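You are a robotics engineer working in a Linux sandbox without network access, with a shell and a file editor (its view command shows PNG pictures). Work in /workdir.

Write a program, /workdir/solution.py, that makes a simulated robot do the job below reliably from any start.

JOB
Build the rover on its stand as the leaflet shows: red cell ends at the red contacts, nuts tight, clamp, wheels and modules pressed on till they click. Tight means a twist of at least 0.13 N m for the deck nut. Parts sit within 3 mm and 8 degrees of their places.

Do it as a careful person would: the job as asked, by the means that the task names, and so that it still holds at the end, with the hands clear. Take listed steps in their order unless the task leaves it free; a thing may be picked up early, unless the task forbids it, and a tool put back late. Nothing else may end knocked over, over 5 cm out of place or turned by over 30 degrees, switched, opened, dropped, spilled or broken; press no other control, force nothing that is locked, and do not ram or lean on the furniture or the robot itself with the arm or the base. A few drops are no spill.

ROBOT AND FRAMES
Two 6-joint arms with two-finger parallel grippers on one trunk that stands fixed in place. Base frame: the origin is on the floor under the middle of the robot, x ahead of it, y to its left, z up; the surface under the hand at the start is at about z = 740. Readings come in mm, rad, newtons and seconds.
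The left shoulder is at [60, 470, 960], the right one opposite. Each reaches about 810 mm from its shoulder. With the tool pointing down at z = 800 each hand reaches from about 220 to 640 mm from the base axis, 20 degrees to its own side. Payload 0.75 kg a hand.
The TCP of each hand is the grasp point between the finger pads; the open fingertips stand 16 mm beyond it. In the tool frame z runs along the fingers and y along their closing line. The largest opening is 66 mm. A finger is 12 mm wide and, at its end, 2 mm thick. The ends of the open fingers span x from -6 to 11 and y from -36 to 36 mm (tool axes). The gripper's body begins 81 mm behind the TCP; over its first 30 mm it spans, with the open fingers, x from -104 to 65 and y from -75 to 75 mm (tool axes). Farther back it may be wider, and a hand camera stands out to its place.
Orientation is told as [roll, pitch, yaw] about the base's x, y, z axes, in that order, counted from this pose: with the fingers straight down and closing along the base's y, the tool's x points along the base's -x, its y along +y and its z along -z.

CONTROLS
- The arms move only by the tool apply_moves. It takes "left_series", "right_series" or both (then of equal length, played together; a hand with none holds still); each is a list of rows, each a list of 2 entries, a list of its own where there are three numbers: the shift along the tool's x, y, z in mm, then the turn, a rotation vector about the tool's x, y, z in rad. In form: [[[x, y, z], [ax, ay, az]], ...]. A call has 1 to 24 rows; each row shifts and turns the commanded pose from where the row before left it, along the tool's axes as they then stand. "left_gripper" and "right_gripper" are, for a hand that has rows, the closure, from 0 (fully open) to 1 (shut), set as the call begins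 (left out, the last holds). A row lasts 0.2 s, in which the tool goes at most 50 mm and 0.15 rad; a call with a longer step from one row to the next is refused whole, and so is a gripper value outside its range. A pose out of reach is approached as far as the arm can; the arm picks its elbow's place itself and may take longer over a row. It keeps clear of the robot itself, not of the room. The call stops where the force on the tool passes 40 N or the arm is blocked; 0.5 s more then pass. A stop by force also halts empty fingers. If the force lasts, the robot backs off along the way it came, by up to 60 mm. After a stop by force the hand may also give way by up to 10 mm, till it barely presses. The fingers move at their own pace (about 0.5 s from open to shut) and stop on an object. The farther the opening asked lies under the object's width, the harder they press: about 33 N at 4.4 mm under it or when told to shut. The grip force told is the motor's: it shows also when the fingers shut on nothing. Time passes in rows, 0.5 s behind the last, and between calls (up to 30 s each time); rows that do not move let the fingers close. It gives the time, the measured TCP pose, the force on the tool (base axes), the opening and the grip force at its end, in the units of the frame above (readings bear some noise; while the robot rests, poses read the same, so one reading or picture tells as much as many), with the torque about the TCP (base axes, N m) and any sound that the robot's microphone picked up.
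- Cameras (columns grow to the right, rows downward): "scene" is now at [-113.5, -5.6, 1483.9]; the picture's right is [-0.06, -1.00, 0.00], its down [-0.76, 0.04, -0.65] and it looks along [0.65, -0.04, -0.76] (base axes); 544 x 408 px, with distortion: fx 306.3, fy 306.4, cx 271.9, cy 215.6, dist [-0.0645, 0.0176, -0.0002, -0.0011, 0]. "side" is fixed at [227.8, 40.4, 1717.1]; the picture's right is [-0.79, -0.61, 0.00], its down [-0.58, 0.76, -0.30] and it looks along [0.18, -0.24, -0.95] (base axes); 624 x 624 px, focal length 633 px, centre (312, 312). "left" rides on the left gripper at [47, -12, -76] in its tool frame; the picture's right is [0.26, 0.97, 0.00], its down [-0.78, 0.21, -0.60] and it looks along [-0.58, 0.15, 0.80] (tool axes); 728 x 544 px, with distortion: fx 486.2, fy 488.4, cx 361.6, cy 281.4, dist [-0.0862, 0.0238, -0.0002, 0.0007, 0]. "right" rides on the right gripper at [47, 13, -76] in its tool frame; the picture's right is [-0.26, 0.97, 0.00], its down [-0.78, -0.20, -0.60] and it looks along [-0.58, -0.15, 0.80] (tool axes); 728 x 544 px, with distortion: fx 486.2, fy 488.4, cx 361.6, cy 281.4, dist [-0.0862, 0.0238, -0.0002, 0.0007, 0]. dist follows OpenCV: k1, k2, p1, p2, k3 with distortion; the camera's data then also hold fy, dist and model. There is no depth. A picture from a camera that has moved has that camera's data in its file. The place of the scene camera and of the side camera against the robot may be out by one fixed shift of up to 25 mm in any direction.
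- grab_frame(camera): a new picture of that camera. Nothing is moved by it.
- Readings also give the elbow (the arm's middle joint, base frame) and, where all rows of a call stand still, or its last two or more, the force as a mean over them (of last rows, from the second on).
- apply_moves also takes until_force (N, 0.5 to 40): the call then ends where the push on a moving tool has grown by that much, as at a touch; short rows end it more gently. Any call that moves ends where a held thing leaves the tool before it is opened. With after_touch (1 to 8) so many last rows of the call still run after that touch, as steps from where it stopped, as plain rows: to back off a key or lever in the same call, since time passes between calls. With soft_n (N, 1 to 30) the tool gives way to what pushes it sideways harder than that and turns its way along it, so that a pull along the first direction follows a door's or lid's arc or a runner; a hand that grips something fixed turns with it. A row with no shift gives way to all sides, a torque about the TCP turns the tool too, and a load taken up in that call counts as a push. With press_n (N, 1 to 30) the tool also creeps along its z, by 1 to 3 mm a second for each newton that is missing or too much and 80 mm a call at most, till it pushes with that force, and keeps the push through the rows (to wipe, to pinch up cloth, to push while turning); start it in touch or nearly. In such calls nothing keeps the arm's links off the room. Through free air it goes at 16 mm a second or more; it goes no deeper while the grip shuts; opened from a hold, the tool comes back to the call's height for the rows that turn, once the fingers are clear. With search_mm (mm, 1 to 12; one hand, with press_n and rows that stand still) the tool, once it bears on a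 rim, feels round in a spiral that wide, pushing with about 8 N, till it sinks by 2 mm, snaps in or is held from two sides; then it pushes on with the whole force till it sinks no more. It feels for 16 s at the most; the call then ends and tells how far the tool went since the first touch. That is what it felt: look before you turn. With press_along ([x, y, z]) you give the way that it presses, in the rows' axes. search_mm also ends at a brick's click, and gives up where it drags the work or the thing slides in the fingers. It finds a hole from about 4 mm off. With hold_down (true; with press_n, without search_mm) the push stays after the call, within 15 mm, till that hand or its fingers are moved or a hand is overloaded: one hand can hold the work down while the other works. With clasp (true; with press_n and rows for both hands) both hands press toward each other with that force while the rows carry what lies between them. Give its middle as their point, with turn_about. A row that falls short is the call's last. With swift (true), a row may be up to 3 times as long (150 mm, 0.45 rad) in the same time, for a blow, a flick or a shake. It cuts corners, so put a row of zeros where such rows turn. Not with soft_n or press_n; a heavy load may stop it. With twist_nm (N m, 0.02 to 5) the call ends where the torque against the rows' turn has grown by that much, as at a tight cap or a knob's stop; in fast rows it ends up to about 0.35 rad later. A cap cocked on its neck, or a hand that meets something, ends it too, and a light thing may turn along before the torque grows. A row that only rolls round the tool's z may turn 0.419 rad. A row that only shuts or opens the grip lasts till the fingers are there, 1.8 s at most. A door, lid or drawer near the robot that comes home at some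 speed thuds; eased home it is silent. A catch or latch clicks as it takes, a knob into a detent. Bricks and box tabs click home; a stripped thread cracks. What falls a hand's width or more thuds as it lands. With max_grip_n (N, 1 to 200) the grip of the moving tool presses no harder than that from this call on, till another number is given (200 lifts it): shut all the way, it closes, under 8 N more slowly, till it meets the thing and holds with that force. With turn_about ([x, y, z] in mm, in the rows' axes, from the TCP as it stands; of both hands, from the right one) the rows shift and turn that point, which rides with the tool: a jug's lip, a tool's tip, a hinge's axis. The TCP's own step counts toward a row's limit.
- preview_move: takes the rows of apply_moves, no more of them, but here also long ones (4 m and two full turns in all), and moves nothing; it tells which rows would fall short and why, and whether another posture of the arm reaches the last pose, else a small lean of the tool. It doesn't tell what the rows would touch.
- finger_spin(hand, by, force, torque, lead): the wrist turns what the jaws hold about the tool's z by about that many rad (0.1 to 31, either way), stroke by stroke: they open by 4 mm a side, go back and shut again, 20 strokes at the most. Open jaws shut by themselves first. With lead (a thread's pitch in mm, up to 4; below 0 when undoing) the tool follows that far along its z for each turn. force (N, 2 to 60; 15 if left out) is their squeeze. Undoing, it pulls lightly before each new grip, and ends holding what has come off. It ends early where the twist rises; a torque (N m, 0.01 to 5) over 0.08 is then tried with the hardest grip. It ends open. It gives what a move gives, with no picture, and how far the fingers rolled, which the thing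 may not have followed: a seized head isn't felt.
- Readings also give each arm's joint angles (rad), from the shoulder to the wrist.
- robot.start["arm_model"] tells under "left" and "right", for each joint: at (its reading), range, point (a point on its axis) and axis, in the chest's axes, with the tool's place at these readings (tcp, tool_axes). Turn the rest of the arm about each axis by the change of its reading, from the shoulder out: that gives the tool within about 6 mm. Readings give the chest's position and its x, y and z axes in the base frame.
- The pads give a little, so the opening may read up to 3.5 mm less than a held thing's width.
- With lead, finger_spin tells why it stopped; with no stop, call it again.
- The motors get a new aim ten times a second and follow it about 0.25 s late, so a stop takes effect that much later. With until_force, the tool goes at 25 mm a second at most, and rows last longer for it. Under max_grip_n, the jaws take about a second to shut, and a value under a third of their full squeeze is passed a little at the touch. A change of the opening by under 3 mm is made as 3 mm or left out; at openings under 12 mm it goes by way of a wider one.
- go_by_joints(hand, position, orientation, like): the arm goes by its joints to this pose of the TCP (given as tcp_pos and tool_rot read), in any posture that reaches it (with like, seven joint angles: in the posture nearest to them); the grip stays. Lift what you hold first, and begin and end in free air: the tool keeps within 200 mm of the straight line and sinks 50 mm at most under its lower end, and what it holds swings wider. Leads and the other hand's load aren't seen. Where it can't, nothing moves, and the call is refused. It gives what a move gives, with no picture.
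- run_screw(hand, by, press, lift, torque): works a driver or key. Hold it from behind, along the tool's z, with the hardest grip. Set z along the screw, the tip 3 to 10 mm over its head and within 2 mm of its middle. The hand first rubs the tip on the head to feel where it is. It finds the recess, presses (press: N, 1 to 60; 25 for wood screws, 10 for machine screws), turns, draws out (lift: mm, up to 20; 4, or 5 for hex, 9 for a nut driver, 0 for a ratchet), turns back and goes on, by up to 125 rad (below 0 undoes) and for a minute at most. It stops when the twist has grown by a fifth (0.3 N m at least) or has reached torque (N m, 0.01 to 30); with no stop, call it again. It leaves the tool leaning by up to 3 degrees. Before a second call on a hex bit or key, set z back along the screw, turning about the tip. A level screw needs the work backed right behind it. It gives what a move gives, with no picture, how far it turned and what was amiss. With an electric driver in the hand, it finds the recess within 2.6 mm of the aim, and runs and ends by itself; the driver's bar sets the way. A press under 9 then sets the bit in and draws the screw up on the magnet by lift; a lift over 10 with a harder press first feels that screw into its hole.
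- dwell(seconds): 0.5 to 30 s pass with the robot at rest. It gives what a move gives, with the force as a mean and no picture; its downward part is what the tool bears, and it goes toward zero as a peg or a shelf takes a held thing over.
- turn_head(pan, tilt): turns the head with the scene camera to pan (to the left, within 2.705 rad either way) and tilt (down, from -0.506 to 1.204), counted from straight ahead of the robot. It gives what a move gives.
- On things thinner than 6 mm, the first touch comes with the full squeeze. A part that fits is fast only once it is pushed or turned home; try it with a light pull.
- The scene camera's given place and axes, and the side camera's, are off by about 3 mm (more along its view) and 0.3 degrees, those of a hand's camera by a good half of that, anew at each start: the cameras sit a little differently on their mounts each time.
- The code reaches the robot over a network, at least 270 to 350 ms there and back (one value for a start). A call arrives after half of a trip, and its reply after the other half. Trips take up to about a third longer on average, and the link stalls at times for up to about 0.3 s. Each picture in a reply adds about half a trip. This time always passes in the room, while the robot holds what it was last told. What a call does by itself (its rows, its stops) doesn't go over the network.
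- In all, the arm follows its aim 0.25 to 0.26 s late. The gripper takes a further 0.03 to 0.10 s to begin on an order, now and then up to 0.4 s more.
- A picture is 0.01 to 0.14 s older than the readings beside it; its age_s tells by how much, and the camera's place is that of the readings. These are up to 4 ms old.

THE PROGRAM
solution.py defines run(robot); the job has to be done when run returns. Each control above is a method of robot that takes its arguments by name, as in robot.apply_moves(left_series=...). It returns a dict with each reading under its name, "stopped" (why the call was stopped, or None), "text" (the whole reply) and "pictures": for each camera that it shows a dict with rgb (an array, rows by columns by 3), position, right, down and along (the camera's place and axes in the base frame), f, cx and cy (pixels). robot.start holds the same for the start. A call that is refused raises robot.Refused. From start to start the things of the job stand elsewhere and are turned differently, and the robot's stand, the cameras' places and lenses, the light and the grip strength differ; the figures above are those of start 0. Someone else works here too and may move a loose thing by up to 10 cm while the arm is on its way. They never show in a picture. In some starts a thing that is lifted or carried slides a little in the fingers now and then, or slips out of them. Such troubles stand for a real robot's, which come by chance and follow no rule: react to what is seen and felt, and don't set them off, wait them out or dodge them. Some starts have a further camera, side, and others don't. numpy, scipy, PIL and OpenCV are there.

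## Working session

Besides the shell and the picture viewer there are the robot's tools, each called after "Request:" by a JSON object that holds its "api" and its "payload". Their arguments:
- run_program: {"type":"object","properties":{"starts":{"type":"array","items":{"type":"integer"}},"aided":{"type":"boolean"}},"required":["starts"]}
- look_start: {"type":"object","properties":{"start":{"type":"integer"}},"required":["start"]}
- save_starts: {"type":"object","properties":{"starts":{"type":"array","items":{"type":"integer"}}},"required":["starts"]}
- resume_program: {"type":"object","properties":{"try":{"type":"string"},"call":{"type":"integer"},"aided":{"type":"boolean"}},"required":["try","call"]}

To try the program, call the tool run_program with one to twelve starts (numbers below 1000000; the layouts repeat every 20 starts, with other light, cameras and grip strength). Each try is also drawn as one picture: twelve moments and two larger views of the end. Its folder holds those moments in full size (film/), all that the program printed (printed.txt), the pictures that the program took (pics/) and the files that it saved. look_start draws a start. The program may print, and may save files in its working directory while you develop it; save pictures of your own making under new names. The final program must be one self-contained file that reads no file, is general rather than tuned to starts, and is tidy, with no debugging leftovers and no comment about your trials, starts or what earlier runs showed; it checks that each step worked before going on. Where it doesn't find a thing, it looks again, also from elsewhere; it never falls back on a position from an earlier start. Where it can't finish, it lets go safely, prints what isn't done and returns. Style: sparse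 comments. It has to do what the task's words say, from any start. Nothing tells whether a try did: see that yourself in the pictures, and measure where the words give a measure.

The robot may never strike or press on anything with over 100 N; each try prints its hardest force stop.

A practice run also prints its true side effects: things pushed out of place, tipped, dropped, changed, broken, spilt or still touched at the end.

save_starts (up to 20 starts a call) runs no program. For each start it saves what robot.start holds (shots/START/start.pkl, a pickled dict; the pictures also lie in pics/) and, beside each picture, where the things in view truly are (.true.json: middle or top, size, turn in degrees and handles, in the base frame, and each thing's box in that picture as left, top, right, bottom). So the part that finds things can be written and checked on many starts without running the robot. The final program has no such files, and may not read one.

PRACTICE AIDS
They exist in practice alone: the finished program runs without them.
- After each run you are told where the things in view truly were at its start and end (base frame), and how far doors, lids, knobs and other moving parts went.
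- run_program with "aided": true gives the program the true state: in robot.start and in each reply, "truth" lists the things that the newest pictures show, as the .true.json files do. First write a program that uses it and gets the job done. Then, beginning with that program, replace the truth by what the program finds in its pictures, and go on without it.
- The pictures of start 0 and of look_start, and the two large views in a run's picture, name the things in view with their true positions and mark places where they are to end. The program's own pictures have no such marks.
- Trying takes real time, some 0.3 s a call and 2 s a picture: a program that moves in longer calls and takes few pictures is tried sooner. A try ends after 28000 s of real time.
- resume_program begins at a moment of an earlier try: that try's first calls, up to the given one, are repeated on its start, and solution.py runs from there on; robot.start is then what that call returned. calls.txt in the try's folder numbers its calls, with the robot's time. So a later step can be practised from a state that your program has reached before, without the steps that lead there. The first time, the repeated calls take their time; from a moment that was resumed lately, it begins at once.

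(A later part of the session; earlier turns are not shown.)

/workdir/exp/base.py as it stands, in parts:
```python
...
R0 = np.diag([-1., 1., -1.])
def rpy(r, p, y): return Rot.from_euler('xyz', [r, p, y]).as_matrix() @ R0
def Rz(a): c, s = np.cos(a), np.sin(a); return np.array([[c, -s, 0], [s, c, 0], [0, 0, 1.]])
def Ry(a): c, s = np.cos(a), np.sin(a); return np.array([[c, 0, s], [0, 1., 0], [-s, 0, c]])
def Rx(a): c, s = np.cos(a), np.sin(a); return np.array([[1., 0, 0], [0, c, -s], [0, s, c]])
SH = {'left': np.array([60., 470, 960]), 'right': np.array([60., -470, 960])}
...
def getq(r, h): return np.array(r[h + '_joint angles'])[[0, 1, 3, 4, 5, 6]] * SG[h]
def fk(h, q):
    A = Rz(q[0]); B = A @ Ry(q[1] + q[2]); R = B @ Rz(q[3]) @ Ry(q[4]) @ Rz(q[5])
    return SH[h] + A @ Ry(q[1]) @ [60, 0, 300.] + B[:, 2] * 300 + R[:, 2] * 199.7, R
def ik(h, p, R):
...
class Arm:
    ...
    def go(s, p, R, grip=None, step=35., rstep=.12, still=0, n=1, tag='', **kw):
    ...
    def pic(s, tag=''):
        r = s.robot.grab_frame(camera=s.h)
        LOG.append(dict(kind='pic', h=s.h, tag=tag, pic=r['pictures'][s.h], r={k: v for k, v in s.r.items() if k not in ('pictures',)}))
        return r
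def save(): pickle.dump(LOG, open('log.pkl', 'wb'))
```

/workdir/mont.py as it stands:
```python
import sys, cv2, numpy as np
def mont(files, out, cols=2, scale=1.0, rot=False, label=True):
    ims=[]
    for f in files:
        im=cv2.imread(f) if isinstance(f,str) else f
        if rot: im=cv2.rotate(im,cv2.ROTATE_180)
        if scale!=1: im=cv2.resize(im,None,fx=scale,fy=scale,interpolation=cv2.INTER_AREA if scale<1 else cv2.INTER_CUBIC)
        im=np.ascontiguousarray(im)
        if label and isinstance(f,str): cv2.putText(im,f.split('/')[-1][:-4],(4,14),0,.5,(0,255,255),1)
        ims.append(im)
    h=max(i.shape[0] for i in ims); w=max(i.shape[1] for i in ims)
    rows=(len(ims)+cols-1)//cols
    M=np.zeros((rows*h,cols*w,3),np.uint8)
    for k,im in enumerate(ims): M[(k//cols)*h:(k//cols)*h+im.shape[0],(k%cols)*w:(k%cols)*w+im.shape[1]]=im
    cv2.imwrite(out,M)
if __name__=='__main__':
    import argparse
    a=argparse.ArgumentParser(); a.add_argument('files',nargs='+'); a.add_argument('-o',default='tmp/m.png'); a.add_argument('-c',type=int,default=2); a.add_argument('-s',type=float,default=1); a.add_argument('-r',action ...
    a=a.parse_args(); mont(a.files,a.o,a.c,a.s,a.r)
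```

```bash
cd /workdir; cat > tmp/a1.py <<'EOF'
import sys; sys.path.insert(0,'exp')
from base import *
np.set_printoptions(precision=1,suppress=True,linewidth=200)
import importlib.util; print(importlib.util.find_spec('matplotlib'), importlib.util.find_spec('numba'), importlib.util.find_spec('skimage'))
for s in range(3):
    L=pickle.load(open(f'runs/003_start{s}/log.pkl','rb'))
    E=[];F=[]
    for l in L:
        if l['h']!='right': continue
        q=getq(l['r'],'right'); p,R=fk('right',q)
        E.append(p-l['r']['right_tcp_pos']); F.append(Rot.from_matrix(R@rpy(*l['r']['right_tool_rot']).T).as_rotvec()*1000)
    print('fk err',np.mean(E,0),np.std(E,0),np.mean(F,0),np.std(F,0))
    for j in range(6):
        X=[l for l in L if l['tag']=='ramp%d'%j]
        e=np.array([ik('right',l['r']['right_tcp_pos'],rpy(*l['r']['right_tool_rot']))-ik('right',l['p'],l['R']) for l in X])*1000
        print(j,e[:,j])
    if s==0:
        prev=None
        for l in [l for l in L if l['tag'] in('rand','wait')][:24]:
            qc=ik('right',l['p'],l['R'])
            print(l['tag'],(qc-prev)*1000 if prev is not None else '',(ik('right',l['r']['right_tcp_pos'],rpy(*l['r']['right_tool_rot']))-qc)*1000,l['r']['right_force'],l['r']['right_moment']); prev=qc
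EOF
python3 tmp/a1.py; ls -la --time-style=full-iso runs/003_start*/log.pkl runs/003_start*/solution.py
```

```text
None None None
fk err [ 0.1  0.3 -0.1] [0.3 0.3 0.3] [0. 1. 1.] [1. 1. 1.]
0 [-2.8 -3.6 -4.6  0.4 -1.3 -3.7 -4.   0.   3.9  3.7  2.7  6.3  2.3  3.7  5.9  2.   3.1  5.4  2.3  4.5  6.4  0.3  0.8  4.9  0.9 -3.3 -5.8 -3.5  0.4  0.9 -1.1 -4.2]
1 [-2.1 -4.2 -4.3 -5.8 -4.2 -5.4 -5.8 -5.6 -0.7  2.   6.4 11.6 15.3 19.1 23.2 26.8 29.3 31.4 32.1 34.  34.2 27.4 29.  28.  23.5 19.4 14.5 10.4  6.3  2.2 -1.6 -3. ]
2 [ -3.5  -5.7  -9.6 -12.7  -6.   -5.9   0.7  -5.3   0.5   2.1   5.1   2.2   4.1   4.7   1.3   0.2   4.    2.9   0.5   3.5   3.1   4.7   6.    7.2   1.8   0.7  -6.   -9.3   0.1  -1.6  -4.7  -3.7]
3 [-13.1  -8.3 -13.1 -17.3 -14.  -15.2 -14.9 -16.   -6.   -4.9  -8.2  -9.3  -3.9  -4.2  -6.8  -6.3  -8.1  -8.5  -8.8  -9.2 -11.   -1.   -2.1  -2.5 -12.4 -14.3 -12.4 -13.5 -13.2 -12.2 -12.6 -12.1]
4 [ 0.1 -1.7  3.   3.2 -2.6  1.5  0.4 -0.3  5.7 11.7  3.6  9.4  3.2  9.2 -0.3  5.7 11.4  8.2 14.2  8.3 12.   6.6 11.6  2.9  5.3 -1.3 -5.7 -4.9  2.7  0.5 -3.8 -6.7]
5 [ 2.4 -2.6  2.8 -2.2 -4.9 -0.5  1.   0.6  7.1 10.1  6.  11.7  5.8 10.8  5.3 12.3 10.4 11.4  3.5  8.5 11.5 11.5  9.7  9.7 -1.3  5.6  2.7 -1.5  3.5 -1.1  3.4 -2.1]
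rand  [  0.8  10.3  -7.3 -10.1   9.1   3.4] [2.7, 3.1, 0.4] [-0.09, 0.08, 0.04]
wait [0. 0. 0. 0. 0. 0.] [  1.3   9.7  -0.7 -10.2   4.5   3.9] [3.2, 3.6, -0.3] [-0.07, 0.08, 0.04]
rand [  94.3   86.3 -107.5 -109.6   -7.   -25.6] [ 2.5 -7.3 11.  -1.9  7.5  5.3] [-3.0, -4.9, 0.1] [-0.07, 0.1, -0.01]
rand [-290.3  -93.3  -43.4   42.7    6.3  -28.6] [ 0.9 18.2 13.6 -7.8 -1.5  4.3] [0.5, 0.7, -2.5] [0.01, -0.13, 0.01]
rand [218.9 100.9  89.4 167.9  -9.7  53.4] [  3.5  -7.6  -5.1 -14.9   3.8   1.7] [-0.2, 0.8, 1.4] [-0.07, 0.03, -0.02]
rand [  39.3  -75.9  -49.2 -183.1   16.6  -10.5] [ 2.1 21.1 11.  -4.9 -2.1  7.5] [0.4, -0.7, -2.8] [0.1, -0.03, 0.02]
wait [0. 0. 0. 0. 0. 0.] [ 2.  21.   7.9 -6.9  0.2  5.8] [0.4, 0.3, -2.1] [0.11, -0.04, -0.02]
rand [-153.   -24.3   46.7  117.    53.8   10.8] [  1.7  20.9  -1.3 -10.2  -7.4   5.7] [5.1, 3.9, -1.1] [0.03, -0.1, 0.03]
rand [  28.5    6.4   75.5   76.2 -117.9   92.7] [  2.4  14.2  -4.1 -14.1   2.2   3.5] [3.7, 3.6, -0.2] [-0.08, 0.08, -0.01]
rand [ 160.    72.9  -41.6 -144.6  217.4   35.7] [ 0.6 -9.5 13.1 -3.3 -8.1 -0.5] [-3.4, -4.1, -0.9] [0.13, -0.03, -0.01]
rand [  36.5   42.7    7.4  -71.6 -117.  -104.3] [-0.9 -6.5  0.5 -3.7  9.4  7.1] [-1.4, -1.5, 0.9] [-0.06, 0.07, -0.03]
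wait [0. 0. 0. 0. 0. 0.] [ 0.5 -6.   1.4 -8.   5.4  4.6] [-0.4, -0.9, 0.9] [-0.07, 0.08, -0.02]
rand [-247.2  -73.6    5.8  152.3  -94.4 -105.5] [  0.2  23.    7.3 -12.5   9.3   8.6] [0.7, 0.0, -1.9] [-0.11, 0.08, 0.02]
rand [  68.2 -125.2  104.8  -95.4  121.    32.3] [ 2.1 18.4 -3.  -2.4 -7.7 -0.8] [4.0, 3.4, -1.1] [0.12, -0.06, -0.03]
rand [ 161.6  199.2  -88.5 -136.6  -22.2   75.4] [ 1.5 -3.7  3.6 -3.7  6.7 -1.8] [-3.3, -3.7, -0.2] [0.12, -0.04, -0.01]
rand [ -46.4 -155.1   95.1   70.6  -57.1   20.1] [ 3.4 23.2 -8.5 -9.6  6.8  0.9] [3.8, 4.3, -0.3] [-0.08, 0.05, 0.01]
wait [0. 0. 0. 0. 0. 0.] [ 4.  21.6 -6.4 -9.5  6.4  1.6] [4.0, 3.6, -0.6] [-0.11, 0.0, 0.01]
rand [ -76.4  209.6 -130.7   55.    22.7 -162.1] [  1.5 -11.3  15.2  -7.1  -4.7   6.5] [-3.6, -4.0, 0.6] [0.05, -0.09, 0.03]
rand [-106.1 -109.8   31.4  154.2  -30.2  222.4] [  4.4  24.1 -10.4 -13.7   9.9   2.1] [4.6, 3.3, -1.9] [-0.09, 0.04, 0.01]
rand [  79.2   75.5  -81.1 -162.4   80.4  -52.6] [  1.2 -11.4  15.2  -4.5  -7.8   5.2] [-4.1, -3.1, 0.5] [0.08, -0.06, 0.0]
rand [  35.9 -172.8  -72.7  -53.3   20.2   -3.3] [ 0.1 26.6  3.  -0.6  5.6  1.7] [1.4, 0.2, -2.7] [0.09, -0.07, 0.0]
wait [0. 0. 0. 0. 0. 0.] [ 0.8 25.8  1.  -3.6  5.7  2.9] [0.4, 0.3, -1.5] [0.06, 0.01, -0.02]
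rand [-26.  -39.1 177.1   9.7 -97.3 -29.5] [  4.9  19.3  -4.9 -10.2   3.8   8.9] [5.7, 4.3, -0.5] [-0.06, 0.05, 0.0]
rand [-166.9  116.9 -116.4  111.2   51.   -33.5] [ -1.6  -8.4   9.1 -11.7   1.8   6. ] [-3.9, -3.5, 0.1] [0.06, -0.08, 0.0]
fk err [ 0.1  0.3 -0.3] [0.3 0.3 0.3] [-0.4  0.8  1.1] [1. 1. 1.]
0 [-1.8 -3.3 -3.  -2.3 -5.  -4.  -0.9 -1.1  2.8  4.7  4.4  5.1  2.2  2.3  3.8  3.1  2.   4.8  4.1  5.9  4.2  5.2  4.9  1.4 -3.3 -3.5 -4.2 -2.7 -1.8 -5.6 -3.1 -4.3]
1 [-0.1 -3.  -2.5 -4.6 -0.8 -3.3 -4.8 -2.6  2.9  7.3 11.1 14.7 19.  23.  24.2 28.3 28.3 19.7 23.6 26.9 24.6 25.4 25.1 26.7 21.  16.5 12.9  8.4  5.   0.9 -2.2 -6.1]
2 [-5.5 -2.3  0.5 -2.5 -2.5 -0.6  0.2 -4.8  2.  -5.7 -2.4 -9.3 -4.7 -0.1 -2.6 -1.1  4.6  1.1 -4.5 -5.1 -1.7  2.3 -1.3  1.8 -3.7 -6.4 -2.3 -5.1 -0.1 -2.9 -6.1 -5.9]
3 [-1.1 -3.7 -0.5 -1.8  2.2  0.2  3.6  2.3 10.8  4.8 12.6 10.1  6.   2.  10.4 10.1  6.1  2.7  8.3  8.   8.5  4.5  8.   6.1 -1.7 -2.4  3.8 -3.2  0.3 -2.6 -3.7 -0.3]
4 [-1.3  2.5  6.6  0.3  4.8 -2.8  1.9  3.6  8.4  8.4  9.3 10.4 11.  10.3 12.6 10.1  8.9 13.4 15.4 18.1 10.7  8.8  2.8  5.4  1.6  6.7  0.7 -4.7 -4.1 -3.4  5.3 -0.7]
5 [ -3.4  -2.  -12.2  -5.4  -1.2  -9.8  -9.8  -0.2   2.9   6.1   4.3  -2.9   3.1   3.7   9.2   4.4   7.2   2.    5.5   6.6   3.6   6.1   3.2   1.8  -1.8 -11.   -2.9  -4.1   0.6  -6.   -5.4   2.1]
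fk err [ 0.1  0.3 -0.3] [0.3 0.3 0.3] [-0.2  1.   1.3] [0.9 0.9 1.1]
0 [-5.7 -5.  -4.3 -3.1 -2.2 -3.8 -6.1 -5.2 -1.1  2.1  2.3  1.6  3.4  4.5  3.9  1.4  1.4  2.4  2.3  2.3  3.1  2.3  2.1 -0.  -4.  -4.3 -1.9 -3.  -2.6 -3.4 -4.  -4. ]
1 [-1.7 -5.  -6.6 -8.4  0.6 -0.5 -3.2 -6.1  3.4  7.4 11.8 15.  18.5 24.  26.  22.9 26.7 26.1 27.6 25.1 28.  27.5 31.6 33.3 27.8 23.5 19.7 14.9 10.1  6.2  2.2 -1.7]
2 [-8.2 -9.4 -5.6 -1.5 -2.4 -6.9 -6.7 -5.9 -1.3 -0.5  5.1 -2.   0.2  3.8 -0.6  2.7 -1.1 -4.6 -0.4  4.1  2.6  4.3  3.5  3.8 -0.9 -4.8 -2.2 -4.7 -3.6  4.8  0.4 -3.6]
3 [ 2.2  4.1  5.9  6.2  1.5  2.6  2.9  5.5 12.3 12.  13.9 11.4 13.3 14.4 17.  10.2 14.9 12.2  8.8 14.5 10.7 13.  12.3 13.1  6.2  0.9  6.2  7.2  2.5  2.8  6.1  8. ]
4 [-6.3 -4.1  0.3 -5.7 -4.2 -9.7  5.  -1.1  4.7  6.5 10.1 12.5  7.7  6.   3.5  9.1  9.2  2.9  8.6  4.9  1.3  7.1  7.4  4.3  0.9 -4.1 -3.5  6.3 -1.3 -5.2 -4.2 -0.2]
5 [ -5.7  -5.9  -5.9 -10.7  -3.8 -13.2 -10.9  -3.8  -1.2  -0.4   7.3   2.4   2.4   3.6   7.6   0.7   1.4   4.8  -4.6   3.   -2.    3.6   3.1   5.6  -3.2  -3.7  -9.   -3.1  -7.9  -3.9  -7.7  -4.8]
-rw-r--r-- 1 agent agent 495461 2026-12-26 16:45:20.737256564 +0000 runs/003_start0/log.pkl
-rw-r--r-- 1 agent agent   3693 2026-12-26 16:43:58.912452778 +0000 runs/003_start0/solution.py
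-rw-r--r-- 1 agent agent 495146 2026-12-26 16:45:23.025549661 +0000 runs/003_start1/log.pkl
-rw-r--r-- 1 agent agent   3693 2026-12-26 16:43:58.720969241 +0000 runs/003_start1/solution.py
-rw-r--r-- 1 agent agent 494233 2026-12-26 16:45:21.531234212 +0000 runs/003_start2/log.pkl
-rw-r--r-- 1 agent agent   3693 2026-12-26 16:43:58.288482632 +0000 runs/003_start2/solution.py
```

```bash
cd /workdir; cat > tmp/a2.py <<'EOF'
import sys; sys.path.insert(0,'exp')
from base import *
np.set_printoptions(precision=1,suppress=True,linewidth=200)
L=pickle.load(open(f'runs/003_start1/log.pkl','rb'))
X=[l for l in L if l['tag'] in ('ramp2','ramp5')]
q0=ik('right',[430,-140,900],R0)
for l in X[:20]+X[32:52]:
    qc=ik('right',l['p'],l['R']); r=l['r']
    print(((qc-q0)*1000).round(),(getq(r,'right')-q0)*1000,(ik('right',r['right_tcp_pos'],rpy(*r['right_tool_rot']))-q0)*1000,r['right_tcp_pos'],r['right_force'],r['right_moment'])
EOF
python3 tmp/a2.py
cat > exp/e2.py <<'EOF'
def run(robot):
    L, R = Arm(robot, 'left'), Arm(robot, 'right')
    L.go([330, 330, 1000], rpy(0, 0, 0))
    R.go([430, -140, 900], rpy(0, 0, 0))
    np.set_printoptions(precision=0,suppress=True,linewidth=200)
    def show(t, r): print(t, r['t'], (getq(r, 'right') - ik('right', R.p, R.R)) * 1000, r['right_tcp_pos'], r['right_force'], r['right_moment'])
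    for p in ([430, -140, 860], [440, -140, 880]):
        show('go', R.go(p, rpy(0, 0, 0)))
        for i in range(5): show('dwell', robot.dwell(seconds=.5))
        show('dwell5', robot.dwell(seconds=5))
        for i in range(6): show('zero', R.go(R.p, R.R))
        for i in range(3): show('zero5', R.go(R.p, R.R, still=4))
EOF
cat exp/base.py exp/e2.py > solution.py
```

```text
[0. 0. 4. 0. 0. 0.] [-2.3 -2.1 -2.8  2.   1.3 -2.3] [-0.9 -3.7 -1.5  0.3  1.  -1. ] [430.6, -140.0, 902.3] [-1.4, -1.2, 0.0] [0.07, -0.04, 0.0]
[ 0.  0.  8. -0.  0.  0.] [-2.3 -2.1  4.2  2.  -1.7 -2.3] [-1.1 -3.9  5.7  1.6 -3.1 -1.6] [429.6, -140.7, 900.3] [-1.0, -0.3, -0.2] [0.02, -0.04, -0.03]
[ 0.  0. 12.  0.  0.  0.] [-0.3 -2.1 11.2  2.  -3.7 -2.3] [-0.9 -3.8 12.5  0.5 -5.1 -1.1] [428.5, -141.8, 898.3] [0.2, 0.8, 0.6] [-0.03, 0.02, 0.03]
[ 0.  0. 16.  0.  0.  0.] [-0.3 -2.1  9.2  3.  -1.7 -2.3] [-1.2 -4.2 13.5  1.9 -4.2 -1.8] [428.1, -142.0, 898.2] [0.3, 1.2, 0.7] [0.0, -0.06, 0.04]
[ 0.  0. 20.  0. -0.  0.] [-0.3 -2.1 16.2  3.  -1.7 -2.3] [-0.8 -3.2 17.5  2.3 -4.2 -1.5] [427.0, -142.6, 896.6] [1.0, -0.3, 0.8] [0.0, -0.03, 0.02]
[ 0. -0. 24.  0.  0.  0.] [-0.3 -2.1 21.2  3.  -3.7 -2.3] [-0.7 -3.  23.4  1.3 -5.4 -1.2] [426.0, -143.7, 894.8] [0.2, 0.3, 0.9] [-0.04, 0.02, 0.02]
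[ 0.  0. 28.  0. -0.  0.] [-0.3 -2.1 26.2  3.  -3.7 -2.3] [-0.8 -2.9 28.2  2.4 -4.6 -1.6] [424.7, -144.6, 893.4] [1.8, 0.8, 1.3] [-0.09, 0.03, 0.02]
[ 0.  0. 32. -0.  0.  0.] [-0.3 -2.1 26.2  3.  -1.7 -2.3] [-0.6 -2.1 27.2  2.3 -1.6 -1.4] [424.4, -144.8, 893.3] [1.0, 0.0, 0.4] [0.0, -0.1, 0.03]
[ 0.  0. 28.  0. -0.  0.] [-0.3 -2.1 26.2  3.   3.3 -2.3] [-0.9 -3.3 30.   2.8  0.4 -1.9] [423.6, -145.6, 893.1] [-1.6, -1.1, 0.3] [0.05, -0.06, 0.0]
[ 0. -0. 24.  0.  0.  0.] [-0.3 -0.1 18.2  3.   8.3 -2.3] [-0.6 -1.2 18.3  2.1  9.2 -1.4] [424.7, -144.6, 895.4] [-2.4, -2.6, -0.2] [0.02, -0.05, 0.02]
[ 0.  0. 20.  0. -0.  0.] [-0.3 -0.1 16.2  5.   8.3 -2.3] [-1.6 -1.  17.6  6.6  8.5 -1.7] [424.7, -144.1, 895.5] [-1.4, -2.3, -0.2] [-0.08, 0.03, -0.01]
[ 0.  0. 16.  0.  0.  0.] [-0.3  1.9  7.2  5.  10.3 -2.3] [-0.9  1.2  6.7  5.5 11.5 -0.5] [426.4, -142.4, 897.5] [-2.9, -3.3, 0.3] [0.03, -0.04, -0.04]
[ 0.  0. 12.  0.  0.  0.] [-0.3  1.9  5.2  5.  12.3 -2.3] [-0.6  0.5  7.3  4.1 10.2  0.1] [426.6, -142.4, 897.7] [-2.4, -3.8, -0.4] [0.06, -0.06, 0.0]
[ 0.  0.  8. -0.  0.  0.] [-0.3  1.9  4.2  7.   1.3 -2.3] [-1.4 -0.5  7.9  6.2 -0.6 -1.2] [428.1, -141.0, 898.0] [-1.0, -1.1, 0.6] [0.06, -0.03, 0.0]
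[0. 0. 4. 0. 0. 0.] [-0.3  1.9  0.2  5.   8.3 -2.3] [-0.4  0.4  1.4  4.6  7.6  0.3] [428.1, -140.8, 899.4] [-3.1, -3.3, -0.8] [0.06, -0.05, -0.01]
[ 0.  0.  0. -0.  0.  0.] [-0.3  1.9 -2.8  5.   3.3 -2.3] [-0.8  0.5 -1.1  5.   3.1 -0.2] [429.4, -139.8, 900.1] [0.8, 0.8, 0.0] [-0.04, 0.07, 0.01]
[ 0.  0. -4. -0. -0.  0.] [-0.3  1.9 -2.8  5.   5.3 -2.3] [-0.9 -0.5  0.6  5.   2.4 -0.3] [429.2, -140.0, 900.1] [-2.6, -1.1, -0.5] [0.05, -0.05, -0.02]
[ 0.  0. -8. -0.  0.  0.] [-0.3  1.9 -7.8  5.   7.3 -2.3] [-0.9  0.6 -6.9  5.1  7.3 -0.3] [430.0, -139.3, 901.7] [-3.0, -1.6, -0.6] [-0.01, 0.07, 0.02]
[  0.   0. -12.  -0.  -0.   0.] [ -0.3   1.9 -16.8   5.    7.3  -2.3] [ -1.5   1.7 -16.5   6.3   8.   -2.2] [431.9, -137.7, 903.9] [-2.5, -1.4, -0.6] [0.1, -0.05, 0.03]
[  0.   0. -16.  -0.   0.   0.] [ -0.3   1.9 -23.8   5.   12.3  -2.3] [ -1.4   0.6 -21.1   6.5  10.9  -2.1] [432.4, -137.1, 905.8] [-2.4, -1.9, -0.3] [0.07, -0.07, -0.02]
[ 0.  0.  0. -0.  0. 10.] [ 1.7  2.9 -0.8  2.   1.3  4.7] [2.  1.2 1.  1.3 2.1 6.6] [428.6, -139.6, 899.1] [0.5, 1.0, 0.5] [0.09, -0.03, -0.03]
[ 0.  0.  0. -0.  0. 20.] [ 1.7  2.9 -0.8  3.   1.3 16.7] [ 2.   0.7  1.9  3.5  1.  18. ] [428.3, -139.3, 899.1] [-0.3, 0.6, -0.3] [-0.05, -0.02, -0.02]
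[ 0.  0.  0. -0.  0. 30.] [ 1.7  2.9 -0.8  3.   1.3 16.7] [ 1.8  1.   1.5  3.5  1.2 17.8] [428.4, -139.3, 899.1] [0.2, 0.2, -0.5] [-0.04, 0.01, -0.01]
[ 0.  0.  0. -0.  0. 40.] [ 1.7  2.9 -0.8  5.   7.3 34.7] [ 1.   1.1  0.9  5.   5.9 34.6] [427.9, -139.9, 899.2] [-0.2, -0.1, -0.7] [-0.04, 0.09, 0.02]
[ 0.  0.  0. -0.  0. 50.] [ 1.7  2.9 -0.8  5.   0.3 48.7] [ 1.3  1.4  0.8  5.1  0.  48.8] [428.7, -139.0, 899.1] [-0.5, 0.0, -0.4] [0.06, -0.02, 0.01]
[ 0.  0.  0. -0.  0. 60.] [ 1.7  2.9 -0.8  7.   5.3 49.7] [ 1.   1.5  0.2  6.6  4.7 50.2] [428.0, -139.4, 899.2] [-0.4, -1.5, -0.5] [0.0, -0.05, 0.02]
[ 0.  0.  0. -0.  0. 70.] [ 1.7  2.9 -0.8  9.   5.3 60.7] [ 1.3  1.8 -0.6  7.4  5.9 60.2] [427.8, -139.2, 899.3] [-1.7, -1.2, 0.4] [-0.04, -0.05, 0.01]
[ 0.  0.  0. -0.  0. 80.] [ 1.7  2.9 -0.8  2.   5.3 77.7] [ 1.2  0.4  1.4  1.6  3.8 79.8] [428.5, -140.1, 899.4] [1.0, 1.2, 0.7] [0.0, 0.11, -0.02]
[ 0.  0.  0. -0.  0. 70.] [ 1.7  2.9 -0.8  5.   5.3 70.7] [ 1.4  0.1  2.3  5.2  2.5 72.9] [428.0, -139.5, 899.3] [-0.9, -1.9, 0.1] [0.0, -0.04, 0.0]
[ 0.  0.  0. -0.  0. 60.] [ 1.7  2.9 -0.8  5.   3.3 65.7] [ 1.3  0.8  0.7  4.5  2.7 66.1] [428.4, -139.4, 899.4] [1.1, 0.9, 1.0] [-0.02, 0.07, 0.03]
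[ 0.  0.  0. -0.  0. 50.] [ 1.7  2.9 -0.8  3.   3.3 53.7] [ 1.3  0.5  1.7  3.7  1.4 54.3] [428.5, -139.5, 899.3] [-0.4, 0.0, 0.2] [0.07, -0.01, -0.02]
[ 0.  0.  0. -0.  0. 40.] [ 1.7  2.9 -0.8  5.   3.3 35.7] [ 1.5  1.6 -0.6  5.1  4.1 37.1] [428.3, -139.2, 899.4] [0.2, -0.5, -0.4] [-0.05, -0.04, 0.0]
[ 0.  0.  0. -0.  0. 30.] [ 1.7  2.9 -0.8  5.   5.3 32.7] [ 1.5  0.6  1.1  5.   3.4 33.1] [428.1, -139.4, 899.4] [-2.5, -2.2, -0.6] [0.11, -0.05, -0.02]
[ 0.  0.  0. -0.  0. 20.] [ 1.7  2.9 -2.8  7.   7.3 21.7] [ 1.5  1.1  0.2  6.4  5.3 23.7] [427.8, -139.3, 899.4] [0.3, -0.1, -0.8] [-0.08, 0.04, -0.01]
[ 0.  0.  0. -0.  0. 10.] [ 1.7  2.9 -2.8  2.   7.3 16.7] [ 1.5  0.6  0.7  1.3  4.4 19.2] [428.5, -140.0, 899.5] [-2.0, -0.7, -0.3] [-0.01, -0.05, 0.0]
[ 0.  0.  0. -0.  0.  0.] [ 1.7  2.9 -2.8  5.   7.3  2.7] [ 1.2  1.4 -0.6  6.3  5.9  4.4] [428.0, -139.4, 899.5] [-0.9, 0.0, 0.2] [-0.04, 0.03, 0.02]
[  0.   0.   0.  -0.   0. -10.] [ 1.7  2.9 -2.8  5.   7.3 -4.3] [ 1.5  1.8 -1.6  4.7  7.9 -2.8] [428.0, -139.6, 899.6] [-0.1, -0.3, 0.1] [-0.04, 0.08, -0.01]
[  0.   0.   0.  -0.   0. -20.] [  1.7   2.9  -2.8   3.    8.3 -18.3] [  1.2   1.3  -0.9   4.5   7.7 -18. ] [428.0, -139.8, 899.6] [-3.2, -2.7, -0.4] [0.03, 0.0, -0.04]
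[  0.   0.   0.  -0.   0. -30.] [  1.7   2.9  -2.8   5.    8.3 -26.3] [  1.2   0.8  -0.3   6.1   6.4 -24.5] [427.9, -139.5, 899.7] [0.1, 0.3, -0.2] [-0.06, -0.02, 0.05]
[  0.   0.   0.  -0.   0. -40.] [  1.7   2.9  -2.8   5.    3.3 -35.3] [  1.2   1.3  -1.2   5.7   1.8 -33.4] [428.8, -138.8, 899.7] [0.2, 0.7, -0.6] [0.05, -0.05, -0.02]
```

Request:
{"api": "run_program", "payload": {"starts": [1]}}

```text
start 1: the program ran to its end; ended at 56 s after 34 calls; force stops 0; side effects: none; picture: runs/004_start1/film.png
truly, at the start (base frame, mm): gear motor middle [396.0, 109.0, 759.0], turned 167.0 degrees; rover cell middle [476.0, 110.0, 757.0], turned 10.0 degrees; gear motor middle [396.0, -189.0, 759.0], turned 13.0 degrees; rover cell middle [516.0, 110.0, 757.0], turned -170.0 degrees; deck spacer middle [502.0, -296.0, 765.0], turned -16.0 degrees; deck spacer middle [313.0, -373.0, 765.0], turned -1.0 degrees; deck spacer middle [452.0, -282.0, 765.0], turned 70.0 degrees; deck spacer middle [406.0, -442.0, 757.0], turned -56.0 degrees; rover deck middle [433.0, 235.0, 772.0], turned -90.0 degrees; rover wheel middle [322.0, 102.0, 774.0], turned 75.0 degrees; rover wheel middle [322.0, -182.0, 774.0], turned 106.0 degrees; motor clamp middle [493.0, -167.0, 753.0], turned 75.0 degrees; deck nut middle [362.0, -250.0, 754.0], turned -90.0 degrees; deck nut middle [350.0, -398.0, 750.0], turned -33.0 degrees; deck nut middle [314.0, -250.0, 754.0], turned -90.0 degrees; deck nut middle [314.0, -300.0, 754.0], turned -90.0 degrees
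truly, at the end (base frame, mm): gear motor middle [396.0, 109.0, 759.0], turned 167.0 degrees; rover cell middle [476.0, 110.0, 757.0], turned 10.0 degrees; gear motor middle [396.0, -189.0, 759.0], turned 13.0 degrees; rover cell middle [516.0, 110.0, 757.0], turned -170.0 degrees; deck spacer middle [502.0, -296.0, 765.0], turned -16.0 degrees; deck spacer middle [313.0, -373.0, 765.0], turned -1.0 degrees; deck spacer middle [452.0, -282.0, 765.0], turned 70.0 degrees; deck spacer middle [406.0, -442.0, 757.0], turned -56.0 degrees; rover deck middle [433.0, 235.0, 772.0], turned -90.0 degrees; rover wheel middle [322.0, 102.0, 774.0], turned 75.0 degrees; rover wheel middle [322.0, -182.0, 774.0], turned 106.0 degrees; motor clamp middle [493.0, -167.0, 753.0], turned 75.0 degrees; deck nut middle [362.0, -250.0, 754.0], turned -90.0 degrees; deck nut middle [350.0, -398.0, 750.0], turned -33.0 degrees; deck nut middle [314.0, -250.0, 754.0], turned -90.0 degrees; deck nut middle [314.0, -300.0, 754.0], turned -90.0 degrees
[429.1, -138.7, 861.5] [-0.1, -0.2, 1.8] [-0.01, 0.07, 0.0]
zero 19.0 [ 2. -1. -1.  3.  1. -2.] [429.0, -138.8, 861.3] [-0.8, 0.1, 1.0] [-0.01, 0.03, 0.0]
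zero 20.1 [ 2. -1. -1.  3.  1. -2.] [429.0, -138.8, 861.2] [-0.2, 0.0, 0.5] [-0.01, 0.04, -0.02]
zero 21.2 [ 2. -1. -1.  3.  1. -2.] [429.0, -138.9, 861.0] [-0.9, -0.1, 0.7] [-0.01, 0.06, -0.01]
zero 22.3 [ 2. -1. -1.  3.  1. -2.] [429.1, -138.9, 860.7] [-0.4, -0.1, 1.2] [0.01, 0.03, 0.01]
zero 23.4 [ 2. -1. -1.  3.  1. -2.] [429.1, -139.0, 860.6] [-0.2, -0.8, 1.5] [0.0, 0.04, -0.01]
zero 24.5 [ 2. -1. -1.  2.  1. -2.] [429.0, -139.0, 860.5] [-0.4, 0.3, 0.5] [-0.05, 0.03, 0.0]
zero5 26.3 [ 2.  1. -1.  2.  1. -2.] [429.0, -139.1, 860.3] [-1.2, -0.1, 0.7] [-0.01, 0.02, 0.01]
zero5 28.2 [ 2.  1.  1.  2. -1. -2.] [429.0, -139.2, 860.3] [-0.3, 0.0, 0.3] [0.03, 0.01, 0.01]
zero5 30.1 [ 2.  1.  1.  2. -1. -2.] [429.0, -139.3, 860.2] [-1.8, -0.5, 0.1] [0.02, 0.05, 0.01]
go 31.1 [ 2.  1.  6.  2. -5. -1.] [438.1, -140.2, 877.8] [-2.7, -3.2, -0.2] [0.05, -0.03, -0.04]
dwell 32.5 [ 1.  1.  4.  2. -1. -1.] [438.3, -140.4, 878.5] [-3.3, -2.3, -0.2] [0.06, -0.02, -0.02]
dwell 33.9 [ 1.  1.  4.  2. -1. -1.] [438.5, -140.3, 878.6] [-2.0, -2.8, 0.5] [0.02, -0.03, -0.02]
dwell 35.2 [ 1.  2.  2.  2. -1. -1.] [438.6, -140.2, 878.7] [-1.9, -1.6, -0.3] [0.05, -0.05, -0.06]
dwell 36.6 [ 1.  2.  2.  2. -1. -1.] [438.7, -140.2, 878.8] [-1.3, -2.0, -0.1] [0.08, -0.04, 0.01]
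dwell 38.0 [ 1.  2.  2.  2. -1. -1.] [438.8, -140.1, 878.8] [-2.2, -1.8, -0.3] [0.04, -0.02, 0.0]
dwell5 43.8 [ 1.  2.  0.  2.  0. -1.] [439.3, -139.8, 879.0] [-1.2, -1.2, -0.8] [0.01, -0.05, -0.03]
zero 44.9 [ 1.  2.  0.  2.  0. -1.] [439.3, -139.8, 879.0] [-1.0, -0.6, -0.1] [0.07, -0.05, -0.04]
zero 46.0 [ 1.  2. -1.  2.  0. -1.] [439.4, -139.8, 879.0] [-1.7, -0.9, -0.5] [0.04, -0.02, 0.0]
zero 47.0 [ 1.  2. -1.  2.  0. -1.] [439.4, -139.8, 879.0] [-1.6, -0.7, -0.3] [0.04, 0.0, 0.0]
zero 48.1 [ 1.  2. -1.  2.  0. -1.] [439.4, -139.8, 879.0] [-1.4, -0.8, -0.8] [0.03, -0.03, -0.02]
zero 49.2 [ 1.  2. -1.  2.  0. -1.] [439.5, -139.8, 879.0] [-1.7, -0.6, -1.0] [0.0, 0.0, -0.01]
zero 50.3 [ 1.  4. -1.  2.  0. -1.] [439.5, -139.8, 879.0] [-1.0, -0.4, -0.7] [0.05, 0.01, -0.02]
zero5 52.1 [ 1.  4. -1.  2.  0. -1.] [439.6, -139.8, 879.0] [-1.1, -0.4, 0.3] [-0.02, 0.01, 0.01]
zero5 54.0 [ 1.  4. -1.  2.  0. -1.] [439.6, -139.8, 879.0] [-1.6, -0.6, -0.2] [0.0, 0.02, -0.02]
zero5 55.9 [ 1.  4. -1.  2.  0. -1.] [439.6, -139.8, 878.9] [-0.4, -0.3, 0.4] [0.01, 0.02, -0.01]
```

```bash
cd /workdir; head -14 runs/004_start1/printed.txt
```

```text
go 5.3 [ 3. -5. -6.  3.  4. -2.] [429.9, -137.9, 864.0] [0.5, -0.1, 1.3] [0.0, 0.05, -0.01]
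dwell 6.6 [ 3. -5. -4.  3.  3. -2.] [429.8, -137.9, 863.6] [0.1, 1.0, 1.1] [-0.06, 0.09, -0.01]
dwell 8.0 [ 3. -3. -4.  3.  3. -2.] [429.7, -138.1, 863.3] [0.2, 0.3, 2.0] [-0.01, 0.11, -0.04]
dwell 9.3 [ 2. -3. -3.  3.  1. -2.] [429.8, -138.2, 863.0] [0.1, -0.4, 1.0] [-0.02, 0.1, 0.0]
dwell 10.7 [ 2. -3. -3.  3.  1. -2.] [429.7, -138.3, 862.7] [0.1, 0.1, 0.8] [-0.02, 0.06, -0.01]
dwell 12.1 [ 2. -3. -3.  3.  1. -2.] [429.5, -138.5, 862.3] [0.3, 0.6, 1.2] [-0.06, 0.06, -0.01]
dwell5 18.0 [ 2. -1. -1.  3.  1. -2.] [429.1, -138.7, 861.5] [-0.1, -0.2, 1.8] [-0.01, 0.07, 0.0]
zero 19.0 [ 2. -1. -1.  3.  1. -2.] [429.0, -138.8, 861.3] [-0.8, 0.1, 1.0] [-0.01, 0.03, 0.0]
zero 20.1 [ 2. -1. -1.  3.  1. -2.] [429.0, -138.8, 861.2] [-0.2, 0.0, 0.5] [-0.01, 0.04, -0.02]
zero 21.2 [ 2. -1. -1.  3.  1. -2.] [429.0, -138.9, 861.0] [-0.9, -0.1, 0.7] [-0.01, 0.06, -0.01]
zero 22.3 [ 2. -1. -1.  3.  1. -2.] [429.1, -138.9, 860.7] [-0.4, -0.1, 1.2] [0.01, 0.03, 0.01]
zero 23.4 [ 2. -1. -1.  3.  1. -2.] [429.1, -139.0, 860.6] [-0.2, -0.8, 1.5] [0.0, 0.04, -0.01]
zero 24.5 [ 2. -1. -1.  2.  1. -2.] [429.0, -139.0, 860.5] [-0.4, 0.3, 0.5] [-0.05, 0.03, 0.0]
zero5 26.3 [ 2.  1. -1.  2.  1. -2.] [429.0, -139.1, 860.3] [-1.2, -0.1, 0.7] [-0.01, 0.02, 0.01]
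```

```bash
cd /workdir
cat > exp/e3.py <<'EOF'
def lowest(p, R):
    pts = np.array([[x, y, z] for x in (-104, 65) for y in (-75, 75) for z in (-81, -111)] + [[0, 36, 16], [0, -36, 16]])
    w = p + pts @ R.T
    return w[:, 2].min(), w[:, 0].max()
def run(robot):
    d = [t for t in robot.start['truth'] if t['name'] == 'rover deck'][0]['centre']
    o = np.array([d[0] - 3, d[1] - 275, 748.])
    A = {h: Arm(robot, h) for h in SH}
    park = {'left': [250, 400, 1000], 'right': [250, -400, 1000]}
    for h in SH: A[h].go(park[h], R0)
    rng = np.random.default_rng(int(o[0] + o[1]))
    for h in SH:
        a = A[h]; sg = 1 if h == 'left' else -1
        cam = np.array([47, -12. * sg, -76]); look = np.array([-.58, .15 * sg, .8])
        poses = []
        targets = [(x, y, 0, 210) for y in sg * np.array([330, 270, 200, 130, 60]) for x in (-120, -30, 70)] + [(rng.uniform(-80, 40), rng.uniform(-30, 30), 20, rng.uniform(150, 200)) for i in range(22)]
        for x, y, z, dist in targets:
            for k in range(3000):
                R = Rz(rng.uniform(-1, 1) * 1.3) @ Ry(rng.uniform(-.5, .8)) @ Rx(rng.uniform(-.5, .5)) @ R0
                v = R @ look
                if z == 0 and v[2] > -.9 + k * 1e-4: continue
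                p = o + [x, y, z] - v * dist - R @ cam
                q = ik(h, p, R); lo, far = lowest(p, R)
                if q is not None and lo > 748 + 80 and far < o[0] + 170 and q[4] > .5 and abs(q[3]) < 1.5 and abs(q[5]) < 2.4 and q[2] > .55:
                    poses.append(q); break
        for q in poses:
            q0 = ik(h, a.p, a.R)
            n = int(np.ceil(np.abs(q - q0).max() / .5))
            for i in range(n):
                p, R = fk(h, q0 + (q - q0) * (i + 1) / n)
                a.go(p, R, still=2 if i == n - 1 else 0)
            a.pic()
        a.go(fk(h, q)[0] + [0, 0, 50], fk(h, q)[1])
        a.go(park[h], R0)
        for g in (0, .25, .5, .75, 1):
            a.go(a.p, a.R, grip=g, still=4); a.pic('grip')
    save()
EOF
cat exp/base.py exp/e3.py > solution.py
```

```text
(no output)
```

Request:
{"api": "run_program", "payload": {"starts": [9,3,11], "aided": true}}

```text
start 9: the program ran to its end; ended at 294 s after 208 calls; force stops 0; side effects: none; picture: runs/005_start9/film.png
truly, at the start (base frame, mm): gear motor middle [396.0, 9.0, 759.0], turned 167.0 degrees; rover cell middle [476.0, 10.0, 757.0], turned 13.0 degrees; gear motor middle [396.0, -289.0, 759.0], turned 13.0 degrees; rover cell middle [516.0, 10.0, 757.0], turned -167.0 degrees; deck spacer middle [535.0, -352.0, 765.0], turned -50.0 degrees; deck spacer middle [421.0, -536.0, 757.0], turned 98.0 degrees; deck spacer middle [497.0, -356.0, 765.0], turned -162.0 degrees; deck spacer middle [398.0, -500.0, 757.0], turned -52.0 degrees; rover deck middle [433.0, 135.0, 772.0], turned -90.0 degrees; rover wheel middle [322.0, 2.0, 774.0], turned 69.0 degrees; rover wheel middle [322.0, -282.0, 774.0], turned 114.0 degrees; motor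 clamp middle [516.0, -281.0, 753.0], turned -49.0 degrees; deck nut middle [338.0, -389.0, 754.0], turned 6.0 degrees; deck nut middle [393.0, -408.0, 754.0], turned -38.0 degrees; deck nut middle [277.0, -333.0, 754.0], turned 11.0 degrees; deck nut middle [290.0, -409.0, 754.0], turned 85.0 degrees
truly, at the end (base frame, mm): gear motor middle [396.0, 9.0, 759.0], turned 167.0 degrees; rover cell middle [476.0, 10.0, 757.0], turned 13.0 degrees; gear motor middle [396.0, -289.0, 759.0], turned 13.0 degrees; rover cell middle [516.0, 10.0, 757.0], turned -167.0 degrees; deck spacer middle [535.0, -352.0, 765.0], turned -50.0 degrees; deck spacer middle [421.0, -536.0, 757.0], turned 98.0 degrees; deck spacer middle [497.0, -356.0, 765.0], turned -162.0 degrees; deck spacer middle [398.0, -500.0, 757.0], turned -52.0 degrees; rover deck middle [433.0, 135.0, 772.0], turned -90.0 degrees; rover wheel middle [322.0, 2.0, 774.0], turned 69.0 degrees; rover wheel middle [322.0, -282.0, 774.0], turned 114.0 degrees; motor clamp middle [516.0, -281.0, 753.0], turned -49.0 degrees; deck nut middle [338.0, -389.0, 754.0], turned 6.0 degrees; deck nut middle [393.0, -408.0, 754.0], turned -38.0 degrees; deck nut middle [277.0, -333.0, 754.0], turned 11.0 degrees; deck nut middle [290.0, -409.0, 754.0], turned 85.0 degrees

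start 3: the program ran to its end; ended at 293 s after 203 calls; force stops 0; side effects: none; picture: runs/005_start3/film.png
truly, at the start (base frame, mm): gear motor middle [396.0, 209.0, 759.0], turned 167.0 degrees; rover cell middle [476.0, 210.0, 757.0], turned 9.0 degrees; gear motor middle [396.0, -89.0, 759.0], turned 13.0 degrees; rover cell middle [516.0, 210.0, 757.0], turned -171.0 degrees; deck spacer middle [523.0, -176.0, 765.0], turned -88.0 degrees; deck spacer middle [374.0, -288.0, 765.0], turned -16.0 degrees; deck spacer middle [420.0, -155.0, 765.0], turned -90.0 degrees; deck spacer middle [398.0, -322.0, 757.0], turned -61.0 degrees; rover deck middle [433.0, 335.0, 772.0], turned -90.0 degrees; rover wheel middle [322.0, 202.0, 774.0], turned 73.0 degrees; rover wheel middle [322.0, -82.0, 774.0], turned 109.0 degrees; motor clamp middle [541.0, 17.0, 753.0], turned 85.0 degrees; deck nut middle [362.0, -150.0, 754.0], turned -90.0 degrees; deck nut middle [392.0, -221.0, 754.0], turned -97.0 degrees; deck nut middle [314.0, -150.0, 754.0], turned -90.0 degrees; deck nut middle [314.0, -200.0, 754.0], turned -90.0 degrees
truly, at the end (base frame, mm): gear motor middle [396.0, 209.0, 759.0], turned 167.0 degrees; rover cell middle [476.0, 210.0, 757.0], turned 9.0 degrees; gear motor middle [396.0, -89.0, 759.0], turned 13.0 degrees; rover cell middle [516.0, 210.0, 757.0], turned -171.0 degrees; deck spacer middle [523.0, -176.0, 765.0], turned -88.0 degrees; deck spacer middle [374.0, -288.0, 765.0], turned -16.0 degrees; deck spacer middle [420.0, -155.0, 765.0], turned -90.0 degrees; deck spacer middle [398.0, -322.0, 757.0], turned -61.0 degrees; rover deck middle [433.0, 335.0, 772.0], turned -90.0 degrees; rover wheel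 middle [322.0, 202.0, 774.0], turned 73.0 degrees; rover wheel middle [322.0, -82.0, 774.0], turned 109.0 degrees; motor clamp middle [541.0, 17.0, 753.0], turned 85.0 degrees; deck nut middle [362.0, -150.0, 754.0], turned -90.0 degrees; deck nut middle [392.0, -221.0, 754.0], turned -97.0 degrees; deck nut middle [314.0, -150.0, 754.0], turned -90.0 degrees; deck nut middle [314.0, -200.0, 754.0], turned -90.0 degrees

start 11: the program ran to its end; ended at 300 s after 203 calls; force stops 0; side effects: none; picture: runs/005_start11/film.png
truly, at the start (base frame, mm): gear motor middle [396.0, 159.0, 759.0], turned 167.0 degrees; rover cell middle [476.0, 160.0, 757.0], turned 8.0 degrees; gear motor middle [396.0, -139.0, 759.0], turned 13.0 degrees; rover cell middle [516.0, 160.0, 757.0], turned -172.0 degrees; deck spacer middle [499.0, -204.0, 765.0], turned -108.0 degrees; deck spacer middle [461.0, -399.0, 757.0], turned 30.0 degrees; deck spacer middle [516.0, -265.0, 765.0], turned -38.0 degrees; deck spacer middle [434.0, -254.0, 765.0], turned -9.0 degrees; rover deck middle [433.0, 285.0, 772.0], turned -90.0 degrees; rover wheel middle [322.0, 152.0, 774.0], turned 69.0 degrees; rover wheel middle [322.0, -132.0, 774.0], turned 113.0 degrees; motor clamp middle [494.0, -131.0, 753.0], turned 127.0 degrees; deck nut middle [362.0, -200.0, 754.0], turned -90.0 degrees; deck nut middle [313.0, -379.0, 746.0], turned 177.0 degrees; deck nut middle [280.0, -203.0, 754.0], turned 119.0 degrees; deck nut middle [295.0, -310.0, 754.0], turned -5.0 degrees
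truly, at the end (base frame, mm): gear motor middle [395.0, 161.0, 759.0], turned 167.0 degrees; rover cell middle [475.0, 162.0, 757.0], turned 0.0 degrees; gear motor middle [394.0, -137.0, 759.0], turned 12.0 degrees; rover cell middle [515.0, 162.0, 757.0], turned 180.0 degrees; deck spacer middle [497.0, -202.0, 765.0], turned -108.0 degrees; deck spacer middle [461.0, -399.0, 757.0], turned 30.0 degrees; deck spacer middle [514.0, -263.0, 765.0], turned -38.0 degrees; deck spacer middle [432.0, -252.0, 765.0], turned -9.0 degrees; rover deck middle [432.0, 287.0, 772.0], turned -90.0 degrees; rover wheel middle [321.0, 154.0, 774.0], turned 0.0 degrees; rover wheel middle [320.0, -130.0, 774.0], turned 178.0 degrees; motor clamp middle [492.0, -129.0, 753.0], turned 127.0 degrees; deck nut middle [360.0, -198.0, 754.0], turned -90.0 degrees; deck nut middle [313.0, -379.0, 746.0], turned 177.0 degrees; deck nut middle [278.0, -201.0, 754.0], turned 119.0 degrees; deck nut middle [293.0, -308.0, 754.0], turned -5.0 degrees
```

```bash
cd /workdir; ls runs/005_start9/pics/*.png | wc -l; python3 mont.py $(ls runs/005_start9/pics/*right.png | tail -n +2 | head -42) -c 7 -s .37
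```

```text
78
```

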